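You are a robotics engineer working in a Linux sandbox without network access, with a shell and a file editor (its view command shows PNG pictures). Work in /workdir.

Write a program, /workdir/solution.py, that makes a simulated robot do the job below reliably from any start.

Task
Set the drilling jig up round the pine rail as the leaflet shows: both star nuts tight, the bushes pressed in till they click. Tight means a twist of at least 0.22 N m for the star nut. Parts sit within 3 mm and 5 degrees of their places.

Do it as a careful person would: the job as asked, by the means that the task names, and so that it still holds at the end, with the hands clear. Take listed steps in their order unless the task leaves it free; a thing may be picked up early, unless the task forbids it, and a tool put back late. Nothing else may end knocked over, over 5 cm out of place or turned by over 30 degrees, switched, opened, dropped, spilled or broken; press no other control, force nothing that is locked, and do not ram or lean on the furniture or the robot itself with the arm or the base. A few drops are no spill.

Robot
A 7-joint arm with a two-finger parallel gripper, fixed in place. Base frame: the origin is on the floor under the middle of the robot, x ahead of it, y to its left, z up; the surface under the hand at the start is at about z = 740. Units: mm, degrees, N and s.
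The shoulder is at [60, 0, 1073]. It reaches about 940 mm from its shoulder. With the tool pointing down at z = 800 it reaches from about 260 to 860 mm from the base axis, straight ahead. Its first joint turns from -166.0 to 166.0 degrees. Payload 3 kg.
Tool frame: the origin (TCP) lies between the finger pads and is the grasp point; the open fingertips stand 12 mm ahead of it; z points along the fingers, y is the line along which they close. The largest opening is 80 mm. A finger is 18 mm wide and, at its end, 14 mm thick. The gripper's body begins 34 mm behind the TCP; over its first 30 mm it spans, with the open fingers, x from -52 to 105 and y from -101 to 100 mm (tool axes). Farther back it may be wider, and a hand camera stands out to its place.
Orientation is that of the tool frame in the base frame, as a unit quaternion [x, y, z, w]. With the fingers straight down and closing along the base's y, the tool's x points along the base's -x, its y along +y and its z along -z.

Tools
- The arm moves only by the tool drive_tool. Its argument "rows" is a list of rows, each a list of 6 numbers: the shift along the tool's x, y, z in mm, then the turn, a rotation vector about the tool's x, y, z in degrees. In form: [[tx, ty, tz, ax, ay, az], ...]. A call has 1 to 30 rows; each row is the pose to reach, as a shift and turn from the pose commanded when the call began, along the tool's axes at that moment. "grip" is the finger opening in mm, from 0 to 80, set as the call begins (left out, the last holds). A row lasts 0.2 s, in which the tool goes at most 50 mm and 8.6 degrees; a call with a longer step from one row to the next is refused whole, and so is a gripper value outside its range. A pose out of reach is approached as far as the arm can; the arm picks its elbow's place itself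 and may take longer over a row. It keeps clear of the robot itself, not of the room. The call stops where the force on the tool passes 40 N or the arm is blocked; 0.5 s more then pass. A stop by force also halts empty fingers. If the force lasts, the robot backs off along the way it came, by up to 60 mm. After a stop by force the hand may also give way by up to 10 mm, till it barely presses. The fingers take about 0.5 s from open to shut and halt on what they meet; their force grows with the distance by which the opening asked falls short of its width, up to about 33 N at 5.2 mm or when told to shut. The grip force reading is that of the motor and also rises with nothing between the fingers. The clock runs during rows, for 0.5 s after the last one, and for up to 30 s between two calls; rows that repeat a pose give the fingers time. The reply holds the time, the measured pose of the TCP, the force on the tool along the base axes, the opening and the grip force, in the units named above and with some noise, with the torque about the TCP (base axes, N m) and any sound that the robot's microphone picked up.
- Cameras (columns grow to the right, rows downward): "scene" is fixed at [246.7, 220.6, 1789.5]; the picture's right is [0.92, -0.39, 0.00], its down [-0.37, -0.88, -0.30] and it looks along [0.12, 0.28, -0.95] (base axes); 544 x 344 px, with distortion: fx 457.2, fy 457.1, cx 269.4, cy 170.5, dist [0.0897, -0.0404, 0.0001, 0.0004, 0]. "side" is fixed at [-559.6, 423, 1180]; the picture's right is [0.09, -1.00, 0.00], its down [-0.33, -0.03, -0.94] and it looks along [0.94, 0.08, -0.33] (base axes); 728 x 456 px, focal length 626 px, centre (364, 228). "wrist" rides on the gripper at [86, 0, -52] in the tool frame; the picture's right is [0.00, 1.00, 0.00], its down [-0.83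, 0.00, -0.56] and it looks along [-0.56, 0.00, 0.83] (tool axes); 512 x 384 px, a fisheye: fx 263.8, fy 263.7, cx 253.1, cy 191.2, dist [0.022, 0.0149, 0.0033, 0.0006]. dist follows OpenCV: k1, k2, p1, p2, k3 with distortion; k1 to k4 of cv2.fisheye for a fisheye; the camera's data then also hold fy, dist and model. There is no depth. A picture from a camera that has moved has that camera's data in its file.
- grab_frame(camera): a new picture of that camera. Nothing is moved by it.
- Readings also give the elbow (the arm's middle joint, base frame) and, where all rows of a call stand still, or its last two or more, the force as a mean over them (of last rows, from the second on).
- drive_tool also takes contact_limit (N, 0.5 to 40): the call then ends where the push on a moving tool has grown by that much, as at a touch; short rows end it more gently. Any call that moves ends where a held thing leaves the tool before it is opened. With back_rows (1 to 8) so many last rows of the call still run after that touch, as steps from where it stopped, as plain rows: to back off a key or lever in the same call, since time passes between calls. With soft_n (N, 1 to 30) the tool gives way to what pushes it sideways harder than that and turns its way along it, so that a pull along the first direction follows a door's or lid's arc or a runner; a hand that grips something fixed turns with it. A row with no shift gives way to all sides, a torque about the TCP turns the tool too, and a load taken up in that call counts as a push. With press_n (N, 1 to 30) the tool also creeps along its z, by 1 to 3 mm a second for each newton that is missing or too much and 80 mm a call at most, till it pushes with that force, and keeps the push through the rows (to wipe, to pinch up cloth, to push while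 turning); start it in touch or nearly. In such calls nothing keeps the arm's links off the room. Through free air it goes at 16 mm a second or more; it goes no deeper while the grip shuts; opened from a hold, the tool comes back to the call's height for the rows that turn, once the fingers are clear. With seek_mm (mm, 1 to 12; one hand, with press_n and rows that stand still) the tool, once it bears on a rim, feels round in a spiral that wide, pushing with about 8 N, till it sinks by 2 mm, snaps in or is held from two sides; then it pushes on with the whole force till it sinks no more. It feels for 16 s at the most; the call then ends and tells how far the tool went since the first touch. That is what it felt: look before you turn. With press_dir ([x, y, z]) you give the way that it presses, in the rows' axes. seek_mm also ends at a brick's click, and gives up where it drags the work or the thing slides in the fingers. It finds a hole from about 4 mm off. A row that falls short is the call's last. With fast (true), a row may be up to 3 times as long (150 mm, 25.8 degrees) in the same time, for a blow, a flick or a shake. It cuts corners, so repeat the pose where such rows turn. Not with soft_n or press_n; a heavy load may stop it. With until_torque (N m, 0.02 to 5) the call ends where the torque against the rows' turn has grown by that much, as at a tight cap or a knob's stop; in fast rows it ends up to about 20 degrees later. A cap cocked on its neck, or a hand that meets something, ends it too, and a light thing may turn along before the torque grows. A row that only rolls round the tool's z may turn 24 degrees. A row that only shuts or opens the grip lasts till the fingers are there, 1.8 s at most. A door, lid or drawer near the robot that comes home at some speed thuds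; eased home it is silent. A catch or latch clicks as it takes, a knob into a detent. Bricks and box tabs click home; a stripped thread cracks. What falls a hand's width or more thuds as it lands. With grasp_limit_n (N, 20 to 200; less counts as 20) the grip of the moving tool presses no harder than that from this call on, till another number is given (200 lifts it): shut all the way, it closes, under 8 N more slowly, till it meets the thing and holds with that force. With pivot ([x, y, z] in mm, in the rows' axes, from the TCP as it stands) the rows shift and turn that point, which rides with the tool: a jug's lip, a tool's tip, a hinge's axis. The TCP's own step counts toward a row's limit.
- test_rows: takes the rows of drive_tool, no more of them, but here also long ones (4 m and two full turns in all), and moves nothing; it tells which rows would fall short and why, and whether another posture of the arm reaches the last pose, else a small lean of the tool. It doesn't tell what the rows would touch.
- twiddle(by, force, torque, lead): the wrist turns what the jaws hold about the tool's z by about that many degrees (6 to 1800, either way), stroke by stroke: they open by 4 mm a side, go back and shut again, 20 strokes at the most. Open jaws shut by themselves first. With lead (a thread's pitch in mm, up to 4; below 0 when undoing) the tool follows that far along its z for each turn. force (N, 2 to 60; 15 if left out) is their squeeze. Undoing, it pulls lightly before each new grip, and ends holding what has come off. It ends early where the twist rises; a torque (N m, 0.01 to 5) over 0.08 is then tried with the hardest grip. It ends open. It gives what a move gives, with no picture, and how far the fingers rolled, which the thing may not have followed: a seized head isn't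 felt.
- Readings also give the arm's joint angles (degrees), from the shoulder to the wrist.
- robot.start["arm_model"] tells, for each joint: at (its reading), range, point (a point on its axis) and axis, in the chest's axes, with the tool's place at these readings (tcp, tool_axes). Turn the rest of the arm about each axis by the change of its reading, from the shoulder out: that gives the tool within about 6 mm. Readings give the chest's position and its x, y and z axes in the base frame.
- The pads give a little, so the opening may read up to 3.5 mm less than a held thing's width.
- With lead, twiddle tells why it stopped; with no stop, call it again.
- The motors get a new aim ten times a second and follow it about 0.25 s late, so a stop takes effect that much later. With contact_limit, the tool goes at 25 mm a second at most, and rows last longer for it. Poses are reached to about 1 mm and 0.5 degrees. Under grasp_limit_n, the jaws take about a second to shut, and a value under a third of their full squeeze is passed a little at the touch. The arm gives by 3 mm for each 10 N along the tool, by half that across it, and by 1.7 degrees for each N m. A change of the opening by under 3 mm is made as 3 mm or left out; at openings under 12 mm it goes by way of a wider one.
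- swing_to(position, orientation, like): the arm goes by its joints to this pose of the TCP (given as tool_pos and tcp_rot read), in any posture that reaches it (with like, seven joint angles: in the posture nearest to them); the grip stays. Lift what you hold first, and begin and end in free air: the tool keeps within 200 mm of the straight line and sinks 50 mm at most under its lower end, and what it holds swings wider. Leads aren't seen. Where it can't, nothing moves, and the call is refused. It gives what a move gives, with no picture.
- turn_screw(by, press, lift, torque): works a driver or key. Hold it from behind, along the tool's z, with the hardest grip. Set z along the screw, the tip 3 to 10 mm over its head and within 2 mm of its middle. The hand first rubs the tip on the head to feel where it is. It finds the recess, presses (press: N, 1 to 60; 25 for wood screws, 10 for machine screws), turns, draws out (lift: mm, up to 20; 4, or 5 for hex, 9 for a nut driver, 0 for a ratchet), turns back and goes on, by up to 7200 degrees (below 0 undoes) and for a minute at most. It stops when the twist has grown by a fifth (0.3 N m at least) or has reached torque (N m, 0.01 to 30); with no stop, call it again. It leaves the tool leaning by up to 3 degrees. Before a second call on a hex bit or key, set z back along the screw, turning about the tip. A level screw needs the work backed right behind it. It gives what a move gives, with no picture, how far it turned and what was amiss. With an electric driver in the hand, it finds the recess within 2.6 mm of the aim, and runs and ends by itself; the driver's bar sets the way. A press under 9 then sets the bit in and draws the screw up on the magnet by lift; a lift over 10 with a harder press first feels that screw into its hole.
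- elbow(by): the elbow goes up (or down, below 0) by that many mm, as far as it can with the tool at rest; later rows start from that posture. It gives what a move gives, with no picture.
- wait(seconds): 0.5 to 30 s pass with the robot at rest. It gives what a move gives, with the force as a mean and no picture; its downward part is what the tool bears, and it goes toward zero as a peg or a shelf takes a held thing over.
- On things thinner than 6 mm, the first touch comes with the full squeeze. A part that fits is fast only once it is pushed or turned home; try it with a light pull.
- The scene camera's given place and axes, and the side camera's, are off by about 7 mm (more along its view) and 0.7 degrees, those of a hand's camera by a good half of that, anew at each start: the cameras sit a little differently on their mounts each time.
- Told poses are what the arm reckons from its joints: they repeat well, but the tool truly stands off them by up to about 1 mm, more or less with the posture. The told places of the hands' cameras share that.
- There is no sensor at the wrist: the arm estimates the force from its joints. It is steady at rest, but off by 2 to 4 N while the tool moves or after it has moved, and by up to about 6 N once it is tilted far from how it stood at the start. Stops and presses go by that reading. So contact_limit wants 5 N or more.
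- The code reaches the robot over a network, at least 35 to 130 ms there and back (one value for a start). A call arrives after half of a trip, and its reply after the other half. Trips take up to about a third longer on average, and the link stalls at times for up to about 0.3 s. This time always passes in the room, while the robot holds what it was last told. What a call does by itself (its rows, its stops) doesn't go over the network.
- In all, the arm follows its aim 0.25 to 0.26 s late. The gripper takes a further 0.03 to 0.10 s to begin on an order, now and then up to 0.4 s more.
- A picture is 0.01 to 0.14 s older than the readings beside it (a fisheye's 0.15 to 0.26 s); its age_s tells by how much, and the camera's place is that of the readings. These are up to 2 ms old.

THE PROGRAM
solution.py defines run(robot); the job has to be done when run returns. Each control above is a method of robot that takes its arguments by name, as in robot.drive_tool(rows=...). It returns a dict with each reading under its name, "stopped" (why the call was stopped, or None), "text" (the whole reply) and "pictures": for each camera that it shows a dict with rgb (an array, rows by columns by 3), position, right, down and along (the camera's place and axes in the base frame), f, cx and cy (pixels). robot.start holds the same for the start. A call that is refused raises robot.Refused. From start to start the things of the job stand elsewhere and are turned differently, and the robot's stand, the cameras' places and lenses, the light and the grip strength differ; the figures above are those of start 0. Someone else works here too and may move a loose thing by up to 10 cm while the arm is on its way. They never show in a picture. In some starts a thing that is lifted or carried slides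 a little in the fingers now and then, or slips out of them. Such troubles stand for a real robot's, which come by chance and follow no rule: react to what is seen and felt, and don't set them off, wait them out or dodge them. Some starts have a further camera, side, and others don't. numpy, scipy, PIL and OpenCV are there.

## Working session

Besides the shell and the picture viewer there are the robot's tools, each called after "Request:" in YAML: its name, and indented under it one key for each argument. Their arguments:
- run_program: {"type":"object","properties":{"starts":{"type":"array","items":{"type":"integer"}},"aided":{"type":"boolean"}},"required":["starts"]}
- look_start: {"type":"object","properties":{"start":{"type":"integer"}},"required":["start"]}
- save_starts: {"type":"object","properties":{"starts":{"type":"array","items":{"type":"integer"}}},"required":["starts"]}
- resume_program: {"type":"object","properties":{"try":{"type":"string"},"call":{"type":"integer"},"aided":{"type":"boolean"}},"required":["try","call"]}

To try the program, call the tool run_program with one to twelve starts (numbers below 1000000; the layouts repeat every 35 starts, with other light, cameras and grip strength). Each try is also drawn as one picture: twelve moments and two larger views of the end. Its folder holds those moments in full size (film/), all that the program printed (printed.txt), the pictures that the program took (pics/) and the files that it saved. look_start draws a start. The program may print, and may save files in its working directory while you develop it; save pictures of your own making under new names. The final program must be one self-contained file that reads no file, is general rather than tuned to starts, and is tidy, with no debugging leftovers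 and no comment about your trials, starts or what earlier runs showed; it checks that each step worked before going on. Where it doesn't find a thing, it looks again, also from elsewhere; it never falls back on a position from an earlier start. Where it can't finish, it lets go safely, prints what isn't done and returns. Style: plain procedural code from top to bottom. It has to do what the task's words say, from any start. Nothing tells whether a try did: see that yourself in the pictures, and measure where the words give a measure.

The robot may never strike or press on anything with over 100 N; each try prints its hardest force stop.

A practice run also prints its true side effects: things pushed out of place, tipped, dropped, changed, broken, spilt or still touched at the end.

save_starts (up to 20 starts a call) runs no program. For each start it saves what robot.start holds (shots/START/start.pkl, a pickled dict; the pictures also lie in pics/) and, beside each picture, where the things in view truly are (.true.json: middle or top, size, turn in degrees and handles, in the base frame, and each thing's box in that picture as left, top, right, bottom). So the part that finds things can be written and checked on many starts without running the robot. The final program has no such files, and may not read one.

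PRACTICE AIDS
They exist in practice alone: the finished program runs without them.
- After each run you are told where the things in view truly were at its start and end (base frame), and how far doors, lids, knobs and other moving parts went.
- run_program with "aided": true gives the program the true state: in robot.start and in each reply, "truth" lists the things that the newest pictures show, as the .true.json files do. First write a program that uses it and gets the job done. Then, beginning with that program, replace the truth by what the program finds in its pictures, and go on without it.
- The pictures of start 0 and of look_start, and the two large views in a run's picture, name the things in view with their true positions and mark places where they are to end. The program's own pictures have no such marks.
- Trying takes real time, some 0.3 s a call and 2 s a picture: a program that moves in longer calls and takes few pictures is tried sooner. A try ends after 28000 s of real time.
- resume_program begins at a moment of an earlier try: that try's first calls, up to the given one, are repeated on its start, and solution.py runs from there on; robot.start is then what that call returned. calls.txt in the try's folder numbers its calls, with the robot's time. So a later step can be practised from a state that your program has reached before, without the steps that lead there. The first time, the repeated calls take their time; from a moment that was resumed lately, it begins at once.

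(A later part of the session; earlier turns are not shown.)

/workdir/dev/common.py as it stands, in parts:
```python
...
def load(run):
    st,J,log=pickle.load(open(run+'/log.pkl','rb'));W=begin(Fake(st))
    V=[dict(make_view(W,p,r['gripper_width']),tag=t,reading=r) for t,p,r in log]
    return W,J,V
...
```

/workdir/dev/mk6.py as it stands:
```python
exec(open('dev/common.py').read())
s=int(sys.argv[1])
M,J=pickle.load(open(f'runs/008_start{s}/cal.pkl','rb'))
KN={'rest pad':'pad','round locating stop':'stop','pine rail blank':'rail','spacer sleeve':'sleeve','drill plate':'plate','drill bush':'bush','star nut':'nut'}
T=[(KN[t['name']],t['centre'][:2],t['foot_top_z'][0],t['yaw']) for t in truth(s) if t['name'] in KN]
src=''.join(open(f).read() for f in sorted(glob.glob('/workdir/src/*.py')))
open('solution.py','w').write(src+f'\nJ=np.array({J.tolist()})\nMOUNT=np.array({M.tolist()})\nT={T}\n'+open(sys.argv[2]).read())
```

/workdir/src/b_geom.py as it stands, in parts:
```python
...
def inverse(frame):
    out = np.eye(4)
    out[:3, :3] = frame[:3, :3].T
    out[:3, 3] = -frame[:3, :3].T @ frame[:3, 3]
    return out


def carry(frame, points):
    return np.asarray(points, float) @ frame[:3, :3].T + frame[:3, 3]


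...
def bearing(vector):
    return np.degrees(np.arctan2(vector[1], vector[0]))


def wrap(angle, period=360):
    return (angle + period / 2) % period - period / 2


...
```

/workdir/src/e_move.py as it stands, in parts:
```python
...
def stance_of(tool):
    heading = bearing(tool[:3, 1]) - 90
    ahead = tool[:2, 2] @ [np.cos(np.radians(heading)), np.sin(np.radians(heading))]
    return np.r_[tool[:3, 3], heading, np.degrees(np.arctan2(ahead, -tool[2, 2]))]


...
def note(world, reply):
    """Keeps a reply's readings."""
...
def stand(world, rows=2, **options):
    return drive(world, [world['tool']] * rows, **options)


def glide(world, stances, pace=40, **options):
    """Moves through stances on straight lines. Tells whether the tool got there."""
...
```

```bash
cd /workdir; cat > dev/x7.py <<'E'
import pickle
def run(robot):
    print([k for k in robot.start])
    world={'robot':robot,'shoulder':np.array([60,0,1073.])}; note(world,robot.start)
    jy = bearing(J[:3,0])
    base=set(robot.start)
    def say(tag):
        r=world['reading']; print(tag, carry(inverse(J),world['tool'][:3,3]).round(1), r['ft_force'], r['gripper_width'], (r['stopped'] or '')[:40], [(k,r[k]) for k in r if k not in ('tool_pos','tcp_rot','ft_force','torque','gripper_width','gripper_force','joint angles','elbow','stopped','text','time','mean force','pictures','truth','chest position','chest axes') and not k.startswith('joints') and not k.startswith('stopped')])
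    for s in (1,-1):
        q=carry(J,(s*70,0,71.5+12)); ph=jy+(0 if s>0 else 180)
        glide(world,[np.r_[q[:2],q[2]+40,ph,0]],grip=0)
        glide(world,[np.r_[q[:2],q[2]+10,ph,0]],pace=15)
        glide(world,[np.r_[q[:2],q[2]-2,ph,0]],pace=3,contact_limit=6); say('touch')
        if s>0:
            for k in range(12):
                r=note(world,robot.drive_tool(rows=[[0,0,1,0,0,0]]*2)); say('step')
                if r['stopped'] or r['ft_force'][2]>33: break
        else:
            r=stand(world,15,press_n=30); say('press'); print(r['text'])
        glide(world,[np.r_[q[:2],q[2]+40,ph,0]],pace=15); say('up')
    robot.grab_frame(camera='wrist')
E
python3 dev/mk6.py 26 dev/x7.py
```

```text
(no output)
```

Request:
resume_program:
  try: "009_start26"
  call: 250

```text
start 26: the program ran to its end; ended at 667 s after 22 calls; force stops 0; side effects: none; picture: runs/010_start26/film.png
truly, at the start (base frame, mm): rest pad middle [633.0, -449.0, 746.0], turned 36.0 degrees; rest pad middle [563.0, -376.0, 746.0], turned 57.0 degrees; round locating stop middle [71.0, -530.0, 753.0], turned -145.0 degrees; round locating stop middle [95.0, -712.0, 753.0], turned 74.0 degrees; round locating stop middle [444.0, -236.0, 753.0], turned 14.0 degrees; pine rail blank middle [648.0, -249.0, 750.0], turned -163.0 degrees; spacer sleeve middle [389.0, -114.0, 756.0], turned -179.0 degrees; spacer sleeve middle [282.0, -381.0, 756.0], turned 11.0 degrees; drill plate middle [467.0, -530.0, 759.0], turned -135.0 degrees; drill bush middle [264.0, -716.0, 751.0], turned -3.0 degrees; drill bush middle [114.0, -602.0, 751.0], turned 68.0 degrees; star nut middle [127.0, -490.0, 754.0], turned -162.0 degrees; star nut middle [205.0, -755.0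, 754.0], turned -127.0 degrees
truly, at the end (base frame, mm): rest pad middle [424.0, -399.0, 762.0], turned 45.0 degrees; rest pad middle [336.0, -487.0, 762.0], turned 45.0 degrees; round locating stop middle [451.0, -427.0, 769.0], turned -146.0 degrees; round locating stop middle [363.0, -514.0, 769.0], turned 75.0 degrees; round locating stop middle [353.0, -417.0, 769.0], turned 17.0 degrees; pine rail blank middle [380.0, -445.0, 778.0], turned -135.0 degrees; spacer sleeve middle [460.0, -363.0, 772.0], turned -174.0 degrees; spacer sleeve middle [300.0, -524.0, 772.0], turned 11.0 degrees; drill plate middle [379.0, -443.0, 793.0], turned -135.0 degrees; drill bush middle [429.0, -394.0, 801.0], turned 86.0 degrees; drill bush middle [330.0, -493.0, 801.0], turned 159.0 degrees; star nut middle [460.0, -363.0, 812.0], turned 164.0 degrees; star nut middle [300.0, -523.0, 812.0], turned -136.0 degrees; jig leaflet middle [514.0, -760.0, 873.0], turned -124.0 degrees
['stopped', 'text', 'time', 'tool_pos', 'tcp_rot', 'ft_force', 'torque', 'gripper_width', 'gripper_force', 'joint angles', 'elbow', "joints allow a turn about the tool's z of", 'chest position', 'chest axes', 'pictures', 'arm_model']
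touch [70.1 -0.4 85.3] [0.6, -0.3, 0.9] 0.0 stopped in row 5: the force on the tool  []
step [70.1 -0.4 85.2] [0.7, -0.1, 2.9] 0.0  []
step [70.1 -0.4 85.2] [0.3, 0.6, 5.3] 0.0  []
step [70.1 -0.4 85.1] [-0.1, 1.4, 7.5] 0.0  []
step [70.2 -0.4 85.1] [-0.6, 2.0, 9.9] 0.0  []
step [70.2 -0.4 85.1] [-0.9, 3.0, 12.1] 0.0  []
step [70.2 -0.4 85.1] [-1.3, 3.7, 14.4] 0.0  []
step [70.2 -0.4 85. ] [-1.6, 4.5, 16.5] 0.0  []
step [70.2 -0.4 85. ] [-2.1, 5.2, 18.8] 0.0  []
step [70.2 -0.4 85. ] [-2.5, 6.0, 21.1] 0.0  []
step [70.2 -0.4 84.9] [-2.9, 6.7, 23.4] 0.0  []
step [70.2 -0.4 84.9] [-3.4, 7.4, 25.5] 0.0  []
step [69.7 -0.4 84. ] [-3.5, 9.1, 26.6] 0.0  [('heard', 'snap')]
up [ 70.2   0.6 112.6] [0.1, 0.9, -2.3] 0.0  []
touch [-69.2  -0.3  85.5] [0.1, 1.0, 0.4] 0.0 stopped in row 5: the force on the tool  []
press [-69.5  -0.1  84. ] [-8.8, 8.3, 30.4] 0.0  [('heard', 'snap')]
time: 665.0
tool_pos: [428.9, -394.6, 824.2]
tcp_rot: [-0.383, 0.924, 0.0, -0.001]
ft_force: [-8.8, 8.3, 30.4]
mean force: [-7.88, 7.47, 27.79]
torque: [0.12, 0.03, 0.01]
gripper_width: 0.0
gripper_force: 24.6
joint angles: [-55.3, 23.4, 7.8, 128.8, -6.7, 28.2, -87.2]
elbow: [183.1, -157.9, 1331.0]
joints allow a turn about the tool's z of: [250.0, -160.0]
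chest position: [-0.6, 0.6, 1072.8]
chest axes: [[1.0, 0.0, 0.0006], [0.0, 1.0, -0.0006], [-0.0006, 0.0006, 1.0]]
heard: snap
up [-7.020e+01 -1.000e-01  1.113e+02] [-0.8, -1.1, -1.5] 0.0  []
```

```bash
cd /workdir; cat > dev/x8.py <<'E'
def run(robot):
    world={'robot':robot,'shoulder':np.array([60,0,1073.])}; note(world,robot.start)
    r=stand(world,3,grip=0); print(r['gripper_width'],r['torque'])
    h0=stance_of(world['tool'])[3]
    for k in range(40):
        r=note(world,robot.drive_tool(rows=[[0,0,0,0,0,1.5]]*2))
        print(k,round(wrap(stance_of(world['tool'])[3]-h0),1),r['torque'][2],r['gripper_width'],r.get('heard',''),r['stopped'] or '',end=' | ')
        if abs(r['torque'][2])>0.9 or r['stopped']: break
    stand(world,3,grip=60)
E
python3 dev/mk6.py 26 dev/x8.py
```

```text
(no output)
```

Request:
resume_program:
  try: "009_start26"
  call: 207

```text
start 26: the program ran to its end; ended at 589 s after 15 calls; force stops 0; side effects: none; picture: runs/011_start26/film.png
truly, at the start (base frame, mm): rest pad middle [633.0, -449.0, 746.0], turned 36.0 degrees; rest pad middle [563.0, -376.0, 746.0], turned 57.0 degrees; round locating stop middle [71.0, -530.0, 753.0], turned -145.0 degrees; round locating stop middle [95.0, -712.0, 753.0], turned 74.0 degrees; round locating stop middle [444.0, -236.0, 753.0], turned 14.0 degrees; pine rail blank middle [648.0, -249.0, 750.0], turned -163.0 degrees; spacer sleeve middle [389.0, -114.0, 756.0], turned -179.0 degrees; spacer sleeve middle [282.0, -381.0, 756.0], turned 11.0 degrees; drill plate middle [467.0, -530.0, 759.0], turned -135.0 degrees; drill bush middle [264.0, -716.0, 751.0], turned -3.0 degrees; drill bush middle [114.0, -602.0, 751.0], turned 68.0 degrees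; star nut middle [127.0, -490.0, 754.0], turned -162.0 degrees; star nut middle [205.0, -755.0, 754.0], turned -127.0 degrees
truly, at the end (base frame, mm): rest pad middle [424.0, -399.0, 762.0], turned 45.0 degrees; rest pad middle [336.0, -487.0, 762.0], turned 45.0 degrees; round locating stop middle [451.0, -427.0, 769.0], turned -146.0 degrees; round locating stop middle [363.0, -514.0, 769.0], turned 75.0 degrees; round locating stop middle [353.0, -417.0, 769.0], turned 17.0 degrees; pine rail blank middle [380.0, -445.0, 778.0], turned -135.0 degrees; spacer sleeve middle [460.0, -363.0, 772.0], turned -174.0 degrees; spacer sleeve middle [300.0, -524.0, 772.0], turned 11.0 degrees; drill plate middle [379.0, -443.0, 793.0], turned -135.0 degrees; drill bush middle [264.0, -716.0, 751.0], turned -3.0 degrees; drill bush middle [114.0, -602.0, 751.0], turned 68.0 degrees; star nut middle [460.0, -363.0, 812.0], turned 164.0 degrees; star nut middle [300.0, -523.0, 812.0], turned -150.0 degrees; jig leaflet middle [514.0, -760.0, 873.0], turned -124.0 degrees
35.3 [-0.37, 0.02, 0.08]
0 -0.7 0.19 35.3   | 1 -2.2 0.52 35.3   | 2 -3.8 0.49 35.3   | 3 -5.1 0.36 35.3   | 4 -6.5 0.73 35.3   | 5 -8.0 0.72 35.3   | 6 -9.3 0.59 35.3   | 7 -11.0 0.36 35.3   | 8 -12.5 0.73 35.3   | 9 -14.1 0.25 35.3   | 10 -15.2 0.78 35.3   | 11 -16.5 0.61 35.3   | 12 -18.2 0.91 35.6   |
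```

```bash
cd /workdir; cat > dev/x8.py <<'E'
def run(robot):
    world={'robot':robot,'shoulder':np.array([60,0,1073.])}; note(world,robot.start)
    r=stand(world,3,grip=0); print(r['gripper_width'],r['torque'])
    h0=stance_of(world['tool'])[3]
    for k in range(22):
        r=note(world,robot.drive_tool(rows=[[0,0,0,0,0,1.0 if k<6 else 3]]*2)); h=r.get('heard','')
        t=[r['torque'][2]]+[robot.drive_tool(rows=[[0]*6])['torque'][2] for _ in range(5)]
        print(round(wrap(stance_of(world['tool'])[3]-h0),1),np.mean(t).round(2),np.std(t).round(2),r['gripper_width'],h,r['stopped'] or '',end=' | ')
        if r['stopped'] or h or r['gripper_width']>38: break
    stand(world,3,grip=60)
E
python3 dev/mk6.py 26 dev/x8.py
```

```text
(no output)
```

Request:
resume_program:
  try: "009_start26"
  call: 207

```text
start 26: the program ran to its end; ended at 677 s after 122 calls; force stops 0; side effects: none; picture: runs/012_start26/film.png
truly, at the start (base frame, mm): rest pad middle [633.0, -449.0, 746.0], turned 36.0 degrees; rest pad middle [563.0, -376.0, 746.0], turned 57.0 degrees; round locating stop middle [71.0, -530.0, 753.0], turned -145.0 degrees; round locating stop middle [95.0, -712.0, 753.0], turned 74.0 degrees; round locating stop middle [444.0, -236.0, 753.0], turned 14.0 degrees; pine rail blank middle [648.0, -249.0, 750.0], turned -163.0 degrees; spacer sleeve middle [389.0, -114.0, 756.0], turned -179.0 degrees; spacer sleeve middle [282.0, -381.0, 756.0], turned 11.0 degrees; drill plate middle [467.0, -530.0, 759.0], turned -135.0 degrees; drill bush middle [264.0, -716.0, 751.0], turned -3.0 degrees; drill bush middle [114.0, -602.0, 751.0], turned 68.0 degrees; star nut middle [127.0, -490.0, 754.0], turned -162.0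 degrees; star nut middle [205.0, -755.0, 754.0], turned -127.0 degrees
truly, at the end (base frame, mm): rest pad middle [424.0, -399.0, 762.0], turned 45.0 degrees; rest pad middle [336.0, -487.0, 762.0], turned 45.0 degrees; round locating stop middle [451.0, -427.0, 769.0], turned -146.0 degrees; round locating stop middle [363.0, -514.0, 769.0], turned 75.0 degrees; round locating stop middle [353.0, -417.0, 769.0], turned 17.0 degrees; pine rail blank middle [380.0, -445.0, 778.0], turned -135.0 degrees; spacer sleeve middle [460.0, -363.0, 772.0], turned -174.0 degrees; spacer sleeve middle [300.0, -524.0, 772.0], turned 11.0 degrees; drill plate middle [379.0, -443.0, 793.0], turned -135.0 degrees; drill bush middle [264.0, -716.0, 751.0], turned -3.0 degrees; drill bush middle [114.0, -602.0, 751.0], turned 68.0 degrees; star nut middle [460.0, -363.0, 812.0], turned 164.0 degrees; star nut middle [300.0, -523.0, 812.0], turned -160.0 degrees; jig leaflet middle [514.0, -760.0, 873.0], turned -124.0 degrees
35.3 [-0.37, 0.02, 0.08]
-0.5 0.07 0.15 35.3   | -1.4 0.27 0.16 35.3   | -2.3 0.24 0.19 35.3   | -3.4 0.27 0.14 35.3   | -4.2 0.22 0.16 35.3   | -5.2 0.33 0.23 35.3   | -8.0 0.32 0.18 35.3   | -10.8 0.6 0.05 35.3   | -14.0 0.33 0.19 35.3   | -16.7 0.54 0.18 35.3   | -19.5 0.55 0.25 35.3   | -22.3 0.51 0.26 35.3   | -25.8 0.62 0.17 35.6   | -28.5 0.44 0.24 36.0   | -31.6 0.47 0.11 36.6   | -34.5 0.51 0.25 37.2   | -37.7 0.38 0.27 37.5   | -40.2 0.55 0.26 37.8   | -43.3 0.4 0.31 37.8   | -46.5 0.29 0.16 38.4   |
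```

```bash
cd /workdir; python3 - <<'E'
exec(open('dev/common.py').read())
W,J,V=load('runs/009_start26')
calls=[l.split()[0] for l in open('runs/009_start26/calls.txt') if 'grab_frame' in l]
print([(c,v['tag']) for c,v in zip(calls,V) if v['tag'].startswith('hover')])
E
cat > dev/x9.py <<'E'
def run(robot):
    world={'robot':robot,'shoulder':np.array([60,0,1073.])}; note(world,robot.drive_tool(rows=[[0]*6]))
    hov=stance_of(world['tool']); hov[4]=0
    j0=carry(inverse(J),hov[:3]); print(j0.round(1))
    seat=SEAT
    def jig(): return carry(inverse(J),world['tool'][:3,3]).round(1)
    for off in OFFS:
        q=carry(J,np.add(seat,(*off,0)))
        st=np.r_[q[:2],hov[2:]]
        glide(world,[st+[0,0,3,0,0]]); glide(world,[st],pace=2)
        glide(world,[np.r_[q[:2],q[2]-1,hov[3:]]],pace=3,contact_limit=6); a=jig(); t0=world['reading']['time']
        if a[2]>seat[2]+1.5:
            r=stand(world,2,press_n=10,seek_mm=2.5)
            print(off,a,'->',jig(),round(r['time']-t0,1),r['ft_force'],r['stopped'],[(k,r[k]) for k in r if k not in ('tool_pos','tcp_rot','ft_force','torque','gripper_width','gripper_force','joint angles','elbow','stopped','text','time','mean force','pictures','truth','chest position','chest axes') and not k.startswith('joints') and not k.startswith('stopped')])
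        else: print(off,a,'in')
        here=stance_of(world['tool']); here[2]=hov[2]+6
        glide(world,[here],pace=6)
    robot.grab_frame(camera='wrist')
E
(echo "SEAT=(-113,0,43); OFFS=[(0,0),(0.6,0),(-0.6,0),(0,0.6),(0,-0.6),(1.3,0),(0,-1.3),(-1.5,1.5)]"; cat dev/x9.py) > dev/x9a.py; python3 dev/mk6.py 26 dev/x9a.py
```

```text
[('13', 'hover pad'), ('30', 'hover pad'), ('48', 'hover stop'), ('66', 'hover stop'), ('84', 'hover stop'), ('102', 'hover sleeve'), ('120', 'hover sleeve'), ('139', 'hover rail'), ('157', 'hover plate'), ('175', 'hover nut'), ('200', 'hover nut'), ('224', 'hover bush'), ('243', 'hover bush')]
```

Request:
resume_program:
  try: "009_start26"
  call: 102

```text
start 26: the program ran to its end; ended at 243 s after 40 calls; force stops 0; side effects: jig spacer1 is still touched; picture: runs/013_start26/film.png
truly, at the start (base frame, mm): rest pad middle [633.0, -449.0, 746.0], turned 36.0 degrees; rest pad middle [563.0, -376.0, 746.0], turned 57.0 degrees; round locating stop middle [71.0, -530.0, 753.0], turned -145.0 degrees; round locating stop middle [95.0, -712.0, 753.0], turned 74.0 degrees; round locating stop middle [444.0, -236.0, 753.0], turned 14.0 degrees; pine rail blank middle [648.0, -249.0, 750.0], turned -163.0 degrees; spacer sleeve middle [389.0, -114.0, 756.0], turned -179.0 degrees; spacer sleeve middle [282.0, -381.0, 756.0], turned 11.0 degrees; drill plate middle [467.0, -530.0, 759.0], turned -135.0 degrees; drill bush middle [264.0, -716.0, 751.0], turned -3.0 degrees; drill bush middle [114.0, -602.0, 751.0], turned 68.0 degrees; star nut middle [127.0, -490.0, 754.0], turned -162.0 degrees; star nut middle [205.0, -755.0, 754.0], turned -127.0 degrees
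truly, at the end (base frame, mm): rest pad middle [424.0, -399.0, 762.0], turned 45.0 degrees; rest pad middle [336.0, -487.0, 762.0], turned 45.0 degrees; round locating stop middle [451.0, -426.0, 769.0], turned -145.0 degrees; round locating stop middle [363.0, -514.0, 769.0], turned 74.0 degrees; round locating stop middle [353.0, -417.0, 769.0], turned 17.0 degrees; pine rail blank middle [648.0, -249.0, 750.0], turned -163.0 degrees; spacer sleeve middle [459.0, -363.0, 837.0], turned -176.0 degrees; spacer sleeve middle [282.0, -381.0, 756.0], turned 11.0 degrees; drill plate middle [467.0, -530.0, 759.0], turned -135.0 degrees; drill bush middle [264.0, -716.0, 751.0], turned -3.0 degrees; drill bush middle [114.0, -602.0, 751.0], turned 68.0 degrees; star nut middle [127.0, -490.0, 754.0], turned -162.0 degrees; star nut middle [205.0, -755.0, 754.0], turned -127.0 degrees; jig leaflet middle [514.0, -760.0, 873.0], turned -124.0 degrees; lock ring middle [803.0, -112.0, 748.0], turned -135.0 degrees; thumb nut middle [744.0, -44.0, 747.0], turned -135.0 degrees
[-112.5   -0.6  101.5]
(0, 0) [-113.8    0.    96.1] -> [-112.8   -1.5   42.8] 11.0 [-0.5, -0.7, -0.5] stopped in row 2: it sank and bears again, or is held from two sides; the commanded pose is now the measured one [('the tool went since the first touch', [-0.6, 0.5, 0.0])]
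(0.6, 0) [-112.2    0.3   95.5] -> [-112.4   -1.6   42.8] 12.9 [1.3, 0.3, -0.1] stopped in row 2: it sank and bears again, or is held from two sides; the commanded pose is now the measured one [('the tool went since the first touch', [-0.5, 0.2, -0.3])]
(-0.6, 0) [-113.6   -0.4   94.6] -> [-113.    -1.9   42.4] 9.6 [1.0, 0.6, 0.2] stopped in row 2: it sank and bears again, or is held from two sides; the commanded pose is now the measured one [('the tool went since the first touch', [-0.6, 0.4, -0.3])]
(0, 0.6) [-113.3    0.9   95.7] -> [-112.9   -1.4   42.6] 5.1 [0.6, 1.9, 1.5] stopped in row 2: it sank and bears again, or is held from two sides; the commanded pose is now the measured one [('the tool went since the first touch', [-1.2, 1.3, -51.2])]
(0, -0.6) [-113.    -1.1   42.7] in
(1.3, 0) [-111.8    0.3   95.2] -> [-112.9   -1.1   42.3] 4.9 [-0.7, 0.9, 0.4] stopped in row 2: it sank and bears again, or is held from two sides; the commanded pose is now the measured one [('the tool went since the first touch', [-0.5, 1.2, -51.9])]
(0, -1.3) [-113.    -1.2   42.6] in
(-1.5, 1.5) [-114.6    2.    96.3] -> [-113.3   -1.2   42.5] 6.8 [-0.5, -0.3, 1.4] stopped in row 2: it sank and bears again, or is held from two sides; the commanded pose is now the measured one [('the tool went since the first touch', [-3.4, 1.6, -53.9])]
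```

```bash
cd /workdir; (echo "SEAT=(-62,0,33.2); OFFS=[(0,0),(0.7,0),(-0.7,0),(0,0.7),(0,-0.7),(0,-1.4),(-1.5,1.5)]"; cat dev/x9.py) > dev/x9a.py; python3 dev/mk6.py 26 dev/x9a.py
```

```text
(no output)
```

Request:
resume_program:
  try: "009_start26"
  call: 13

```text
start 26: the program ran to its end; ended at 85 s after 37 calls; force stops 2, the hardest at 40 N; side effects: jig rest1 is still touched; picture: runs/014_start26/film.png
truly, at the start (base frame, mm): rest pad middle [633.0, -449.0, 746.0], turned 36.0 degrees; rest pad middle [563.0, -376.0, 746.0], turned 57.0 degrees; round locating stop middle [71.0, -530.0, 753.0], turned -145.0 degrees; round locating stop middle [95.0, -712.0, 753.0], turned 74.0 degrees; round locating stop middle [444.0, -236.0, 753.0], turned 14.0 degrees; pine rail blank middle [648.0, -249.0, 750.0], turned -163.0 degrees; spacer sleeve middle [389.0, -114.0, 756.0], turned -179.0 degrees; spacer sleeve middle [282.0, -381.0, 756.0], turned 11.0 degrees; drill plate middle [467.0, -530.0, 759.0], turned -135.0 degrees; drill bush middle [264.0, -716.0, 751.0], turned -3.0 degrees; drill bush middle [114.0, -602.0, 751.0], turned 68.0 degrees; star nut middle [127.0, -490.0, 754.0], turned -162.0 degrees; star nut middle [205.0, -755.0, 754.0], turned -127.0 degrees
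truly, at the end (base frame, mm): rest pad middle [423.0, -400.0, 782.0], turned 45.0 degrees; rest pad middle [563.0, -376.0, 746.0], turned 57.0 degrees; round locating stop middle [71.0, -530.0, 753.0], turned -145.0 degrees; round locating stop middle [95.0, -712.0, 753.0], turned 74.0 degrees; round locating stop middle [444.0, -236.0, 753.0], turned 14.0 degrees; pine rail blank middle [648.0, -249.0, 750.0], turned -163.0 degrees; spacer sleeve middle [389.0, -114.0, 756.0], turned -179.0 degrees; spacer sleeve middle [282.0, -381.0, 756.0], turned 11.0 degrees; drill plate middle [467.0, -530.0, 759.0], turned -135.0 degrees; drill bush middle [264.0, -716.0, 751.0], turned -3.0 degrees; drill bush middle [114.0, -602.0, 751.0], turned 68.0 degrees; star nut middle [127.0, -490.0, 754.0], turned -162.0 degrees; star nut middle [205.0, -755.0, 754.0], turned -127.0 degrees; jig leaflet middle [514.0, -760.0, 873.0], turned -124.0 degrees
[-62.3  -0.6  46.5]
(0, 0) [-62.4  -0.6  41.1] -> [-61.5  -1.9  33.7] 3.4 [-0.2, -1.1, 0.1] stopped in row 2: it sank and bears again, or is held from two sides; the commanded pose is now the measured one [('the tool went since the first touch', [-1.7, 0.4, -6.9])]
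(0.7, 0) [-60.7  -0.1  41.6] -> [-61.8  -2.   34.2] 5.5 [0.2, 0.6, 0.8] stopped in row 2: it sank and bears again, or is held from two sides; the commanded pose is now the measured one [('the tool went since the first touch', [-0.8, 2.0, -7.1])]
(-0.7, 0) [-62.5   0.6  42. ] -> [-62.4  -1.8  35.7] 3.5 [-1.2, 0.3, 0.3] stopped in row 2: the force on the tool passed its limit at 40 N (the readings are from after the stop); the commanded pose is now the measured one [('the tool went since the first touch', [-1.9, 1.5, -6.1]), ('stops so far', '1, the hardest at 40 N')]
(0, 0.7) [-61.8   0.2  41.7] -> [-61.4  -2.2  33.7] 4.2 [-0.2, -1.2, 1.1] stopped in row 2: it sank and bears again, or is held from two sides; the commanded pose is now the measured one [('the tool went since the first touch', [-1.6, 1.5, -7.6]), ('stops so far', '1, the hardest at 40 N')]
(0, -0.7) [-62.7  -0.8  40.4] -> [-61.8  -1.9  34.6] 3.0 [-0.8, 0.3, 2.8] stopped in row 2: it sank and bears again, or is held from two sides; the commanded pose is now the measured one [('the tool went since the first touch', [-1.2, 0.2, -5.7]), ('stops so far', '1, the hardest at 40 N')]
(0, -1.4) [-61.4  -1.2  40.5] -> [-61.8  -1.6  35.3] 1.3 [-0.4, 0.9, 0.6] stopped in row 2: the force on the tool passed its limit at 40 N (the readings are from after the stop); the commanded pose is now the measured one [('stops so far', '2, the hardest at 40 N')]
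(-1.5, 1.5) [-62.8   2.6  42.2] -> [-61.7  -2.   33.9] 5.1 [0.4, -0.8, 1.5] stopped in row 2: it sank and bears again, or is held from two sides; the commanded pose is now the measured one [('the tool went since the first touch', [-3.8, 2.3, -8.2]), ('stops so far', '2, the hardest at 40 N')]
```

```bash
cd /workdir; (echo "SEAT=(0,0,61); OFFS=[(0,0),(0.7,0),(-0.7,0),(0,0.7),(0,-0.7),(-1.5,1.5)]"; cat dev/x9.py) > dev/x9a.py; python3 dev/mk6.py 26 dev/x9a.py
```

```text
(no output)
```

Request:
resume_program:
  try: "009_start26"
  call: 157

```text
start 26: the program ran to its end; ended at 247 s after 29 calls; force stops 0; side effects: jig plate is still touched; picture: runs/015_start26/film.png
truly, at the start (base frame, mm): rest pad middle [633.0, -449.0, 746.0], turned 36.0 degrees; rest pad middle [563.0, -376.0, 746.0], turned 57.0 degrees; round locating stop middle [71.0, -530.0, 753.0], turned -145.0 degrees; round locating stop middle [95.0, -712.0, 753.0], turned 74.0 degrees; round locating stop middle [444.0, -236.0, 753.0], turned 14.0 degrees; pine rail blank middle [648.0, -249.0, 750.0], turned -163.0 degrees; spacer sleeve middle [389.0, -114.0, 756.0], turned -179.0 degrees; spacer sleeve middle [282.0, -381.0, 756.0], turned 11.0 degrees; drill plate middle [467.0, -530.0, 759.0], turned -135.0 degrees; drill bush middle [264.0, -716.0, 751.0], turned -3.0 degrees; drill bush middle [114.0, -602.0, 751.0], turned 68.0 degrees; star nut middle [127.0, -490.0, 754.0], turned -162.0 degrees; star nut middle [205.0, -755.0, 754.0], turned -127.0 degrees
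truly, at the end (base frame, mm): rest pad middle [424.0, -399.0, 762.0], turned 45.0 degrees; rest pad middle [336.0, -487.0, 762.0], turned 45.0 degrees; round locating stop middle [451.0, -427.0, 769.0], turned -145.0 degrees; round locating stop middle [363.0, -514.0, 769.0], turned 75.0 degrees; round locating stop middle [353.0, -417.0, 769.0], turned 17.0 degrees; pine rail blank middle [379.0, -445.0, 778.0], turned -135.0 degrees; spacer sleeve middle [460.0, -363.0, 772.0], turned -174.0 degrees; spacer sleeve middle [300.0, -524.0, 772.0], turned 11.0 degrees; drill plate middle [381.0, -443.0, 826.0], turned -135.0 degrees; drill bush middle [264.0, -716.0, 751.0], turned -3.0 degrees; drill bush middle [114.0, -602.0, 751.0], turned 68.0 degrees; star nut middle [127.0, -490.0, 754.0], turned -162.0 degrees; star nut middle [205.0, -755.0, 754.0], turned -127.0 degrees; jig leaflet middle [514.0, -760.0, 873.0], turned -124.0 degrees
[-0.1 -0.1 87.7]
(0, 0) [-0.3 -0.2 61. ] in
(0.7, 0) [-0.3 -0.1 81.2] -> [-0.2 -0.1 61.3] 3.2 [-0.4, 0.6, -1.4] stopped in row 2: it sank and bears again, or is held from two sides; the commanded pose is now the measured one [('the tool went since the first touch', [-0.2, 0.1, -8.5])]
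(-0.7, 0) [-1.1  0.1 61. ] in
(0, 0.7) [-0.2  0.1 81.4] -> [-0.4 -0.1 61.2] 3.2 [1.6, 0.5, -1.4] stopped in row 2: it sank and bears again, or is held from two sides; the commanded pose is now the measured one [('the tool went since the first touch', [0.0, 0.6, -20.3])]
(0, -0.7) [-0.3 -0.6 60.9] in
(-1.5, 1.5) [-1.5  1.7 82.7] -> [-1.  -0.1 60.9] 4.2 [-0.2, 0.3, -1.1] stopped in row 2: it sank and bears again, or is held from two sides; the commanded pose is now the measured one [('the tool went since the first touch', [-1.4, 1.3, -21.6])]
```

```bash
cd /workdir; (echo "SEAT=(-70,0,73); OFFS=[(0,0),(0.7,0),(-0.7,0),(0,0.7),(0,-0.7),(-1.5,1.5)]"; cat dev/x9.py) > dev/x9a.py; python3 dev/mk6.py 26 dev/x9a.py
```

```text
(no output)
```

Request:
resume_program:
  try: "009_start26"
  call: 224

```text
start 26: the program ran to its end; ended at 645 s after 31 calls; force stops 0; side effects: jig bush1 is still touched; picture: runs/016_start26/film.png
truly, at the start (base frame, mm): rest pad middle [633.0, -449.0, 746.0], turned 36.0 degrees; rest pad middle [563.0, -376.0, 746.0], turned 57.0 degrees; round locating stop middle [71.0, -530.0, 753.0], turned -145.0 degrees; round locating stop middle [95.0, -712.0, 753.0], turned 74.0 degrees; round locating stop middle [444.0, -236.0, 753.0], turned 14.0 degrees; pine rail blank middle [648.0, -249.0, 750.0], turned -163.0 degrees; spacer sleeve middle [389.0, -114.0, 756.0], turned -179.0 degrees; spacer sleeve middle [282.0, -381.0, 756.0], turned 11.0 degrees; drill plate middle [467.0, -530.0, 759.0], turned -135.0 degrees; drill bush middle [264.0, -716.0, 751.0], turned -3.0 degrees; drill bush middle [114.0, -602.0, 751.0], turned 68.0 degrees; star nut middle [127.0, -490.0, 754.0], turned -162.0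 degrees; star nut middle [205.0, -755.0, 754.0], turned -127.0 degrees
truly, at the end (base frame, mm): rest pad middle [424.0, -399.0, 762.0], turned 45.0 degrees; rest pad middle [336.0, -487.0, 762.0], turned 45.0 degrees; round locating stop middle [451.0, -427.0, 769.0], turned -146.0 degrees; round locating stop middle [363.0, -514.0, 769.0], turned 75.0 degrees; round locating stop middle [353.0, -417.0, 769.0], turned 17.0 degrees; pine rail blank middle [380.0, -445.0, 778.0], turned -135.0 degrees; spacer sleeve middle [460.0, -363.0, 772.0], turned -174.0 degrees; drill plate middle [379.0, -443.0, 793.0], turned -135.0 degrees; drill bush middle [429.0, -393.0, 820.0], turned 86.0 degrees; drill bush middle [114.0, -602.0, 751.0], turned 68.0 degrees; star nut middle [460.0, -363.0, 812.0], turned 164.0 degrees; star nut middle [300.0, -523.0, 812.0], turned -136.0 degrees; jig leaflet middle [514.0, -760.0, 873.0], turned -124.0 degrees
[-70.   -0.2  85.9]
(0, 0) [-69.9  -0.6  79.1] -> [-70.   -0.9  73. ] 2.7 [0.4, 0.8, 1.5] stopped in row 2: it sank and bears again, or is held from two sides; the commanded pose is now the measured one [('the tool went since the first touch', [-0.3, 0.4, -5.8])]
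(0.7, 0) [-69.4   0.2  79.6] -> [-70.   -0.6  73.3] 2.8 [-1.1, 1.1, 1.6] stopped in row 2: it sank and bears again, or is held from two sides; the commanded pose is now the measured one [('the tool went since the first touch', [-0.1, 1.3, -6.5])]
(-0.7, 0) [-70.4   0.4  80. ] -> [-70.5  -0.9  73.1] 2.7 [0.5, 0.8, 1.9] stopped in row 2: it sank and bears again, or is held from two sides; the commanded pose is now the measured one [('the tool went since the first touch', [-0.9, 0.8, -6.7])]
(0, 0.7) [-69.5   0.9  80.5] -> [-70.1  -1.1  73.1] 4.6 [-0.3, 1.1, 2.4] stopped in row 2: it sank and bears again, or is held from two sides; the commanded pose is now the measured one [('the tool went since the first touch', [-0.9, 1.8, -7.2])]
(0, -0.7) [-70.3  -0.6  73.3] in
(-1.5, 1.5) [-71.2   0.6  80.3] -> [-70.5  -1.2  73.3] 3.9 [-0.8, 0.4, 2.4] stopped in row 2: it sank and bears again, or is held from two sides; the commanded pose is now the measured one [('the tool went since the first touch', [-1.8, 0.9, -7.2])]
```

```bash
cd /workdir; cat > dev/x10.py <<'E'
def run(robot):
    world={'robot':robot,'shoulder':np.array([60,0,1073.])}; note(world,robot.drive_tool(rows=[[0]*6]))
    hov=stance_of(world['tool']); hov[4]=0
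    def jig(): return carry(inverse(J),world['tool'][:3,3]).round(1)
    for k in range(2):
        q=carry(J,(-61.8,-1.9,30)); st=np.r_[q[:2],hov[2:]]
        glide(world,[st+[0,0,3,0,0]]); glide(world,[st],pace=2)
        glide(world,[np.r_[q[:2],q[2],hov[3:]]],pace=2,contact_limit=8); print(jig(),world['reading']['ft_force'],world['reading']['torque'])
        for j in range(5):
            r=note(world,robot.drive_tool(rows=[[0,0,1,0,0,0]]*2)); print('  ',jig(),r['ft_force'],r['torque'])
        if k==0: glide(world,[st+[0,0,5,0,0]],pace=3)
    stand(world,3,grip=34); print(jig(),world['reading']['ft_force'],world['reading']['torque'])
    glide(world,[st+[0,0,30,0,0]],pace=6)
    for x,y in ((-62,0),(-62,-8),(-62,-12)):
        q=carry(J,(x,y,29)); st=np.r_[q[:2],hov[2:]]
        glide(world,[st],pace=6,grip=40)
        glide(world,[np.r_[q[:2],q[2],hov[3:]]],pace=2,contact_limit=6); print('empty',jig(),world['reading']['ft_force'],world['reading']['torque'])
        glide(world,[st],pace=6)
E
python3 dev/mk6.py 26 dev/x10.py
```

```text
(no output)
```

Request:
resume_program:
  try: "009_start26"
  call: 13

```text
start 26: the program ran to its end; ended at 61 s after 29 calls; force stops 2, the hardest at 40 N; side effects: none; picture: runs/017_start26/film.png
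truly, at the start (base frame, mm): rest pad middle [633.0, -449.0, 746.0], turned 36.0 degrees; rest pad middle [563.0, -376.0, 746.0], turned 57.0 degrees; round locating stop middle [71.0, -530.0, 753.0], turned -145.0 degrees; round locating stop middle [95.0, -712.0, 753.0], turned 74.0 degrees; round locating stop middle [444.0, -236.0, 753.0], turned 14.0 degrees; pine rail blank middle [648.0, -249.0, 750.0], turned -163.0 degrees; spacer sleeve middle [389.0, -114.0, 756.0], turned -179.0 degrees; spacer sleeve middle [282.0, -381.0, 756.0], turned 11.0 degrees; drill plate middle [467.0, -530.0, 759.0], turned -135.0 degrees; drill bush middle [264.0, -716.0, 751.0], turned -3.0 degrees; drill bush middle [114.0, -602.0, 751.0], turned 68.0 degrees; star nut middle [127.0, -490.0, 754.0], turned -162.0 degrees; star nut middle [205.0, -755.0, 754.0], turned -127.0 degrees
truly, at the end (base frame, mm): rest pad middle [423.0, -399.0, 762.0], turned 44.0 degrees; rest pad middle [563.0, -376.0, 746.0], turned 57.0 degrees; round locating stop middle [71.0, -530.0, 753.0], turned -145.0 degrees; round locating stop middle [95.0, -712.0, 753.0], turned 74.0 degrees; round locating stop middle [444.0, -236.0, 753.0], turned 14.0 degrees; pine rail blank middle [648.0, -249.0, 750.0], turned -163.0 degrees; spacer sleeve middle [389.0, -114.0, 756.0], turned -179.0 degrees; spacer sleeve middle [282.0, -381.0, 756.0], turned 11.0 degrees; drill plate middle [467.0, -530.0, 759.0], turned -135.0 degrees; drill bush middle [264.0, -716.0, 751.0], turned -3.0 degrees; drill bush middle [114.0, -602.0, 751.0], turned 68.0 degrees; star nut middle [127.0, -490.0, 754.0], turned -162.0 degrees; star nut middle [205.0, -755.0, 754.0], turned -127.0 degrees; jig leaflet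 middle [514.0, -760.0, 873.0], turned -124.0 degrees
[-62.1  -1.7  35.5] [-1.7, 5.8, 10.2] [0.11, -0.61, 0.13]
   [-61.9  -1.9  35.4] [-2.0, 1.2, 4.4] [-0.08, -0.16, -0.05]
   [-62.1  -1.8  35.2] [-1.9, 2.1, 5.8] [0.0, -0.19, 0.11]
   [-62.1  -1.7  35.1] [-3.0, 2.9, 8.2] [-0.05, -0.29, 0.09]
   [-62.1  -1.7  35.1] [-1.4, 3.5, 10.4] [-0.04, -0.26, 0.07]
   [-62.2  -1.6  35. ] [-2.2, 4.3, 12.7] [-0.03, -0.27, 0.07]
[-62.   -2.3  35.4] [-0.8, 0.5, -0.2] [0.01, -0.08, 0.07]
   [-62.1  -2.2  35.3] [-0.3, 0.8, 2.0] [0.03, -0.05, 0.1]
   [-62.1  -2.2  35.3] [0.0, 0.6, 2.3] [0.07, -0.04, 0.07]
   [-62.1  -2.1  35.2] [-1.1, 1.1, 4.7] [0.07, -0.07, 0.12]
   [-62.1  -2.   35.2] [-1.9, 1.7, 7.1] [0.09, -0.13, 0.17]
   [-62.2  -1.9  35.1] [-0.4, 2.3, 8.9] [0.12, -0.13, 0.15]
[-62.1  -2.   35.1] [0.2, 0.3, 0.3] [-0.12, 0.22, -0.09]
empty [-61.6   1.5  35. ] [-1.3, 1.3, 1.2] [-0.07, -0.2, 0.09]
empty [-62.1  -7.9  35.6] [-0.7, 0.1, 0.7] [0.04, -0.08, 0.03]
empty [-61.8 -11.9  35.4] [-5.4, 2.7, 7.7] [0.0, -0.51, 0.2]
```

```bash
cd /workdir; cat > dev/m1.py <<'E'
exec(open('dev/common.py').read())
rows=[]
for s,ks in ((0,(0,3)),(24,(0,2)),(32,(0,4))):
    run=f'runs/008_start{s}';W,J,V=load(run);W['mount'],J=pickle.load(open(run+'/cal.pkl','rb'))
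    row=[]
    for k in ks:
        v=V[k];row.append(v['image'][:,:,::-1].astype(np.uint8))
    v=V[ks[1]];L=np.log(cv2.GaussianBlur(v['image'],(0,0),.8)+4)
    F=np.dstack([L[...,0]-L[...,1],L[...,2]-L[...,1],L[...,1]])
    ref=np.median(F[60:250].reshape(-1,3),0);F-=ref
    row.append(np.clip(np.dstack([128+F[...,1]*600,128+F[...,2]*150,128+F[...,0]*600]),0,255).astype(np.uint8))
    rows.append(np.hstack(row))
cv2.imwrite('dev/t.png',np.vstack(rows))
E
python3 dev/m1.py
```

```text
(no output)
```

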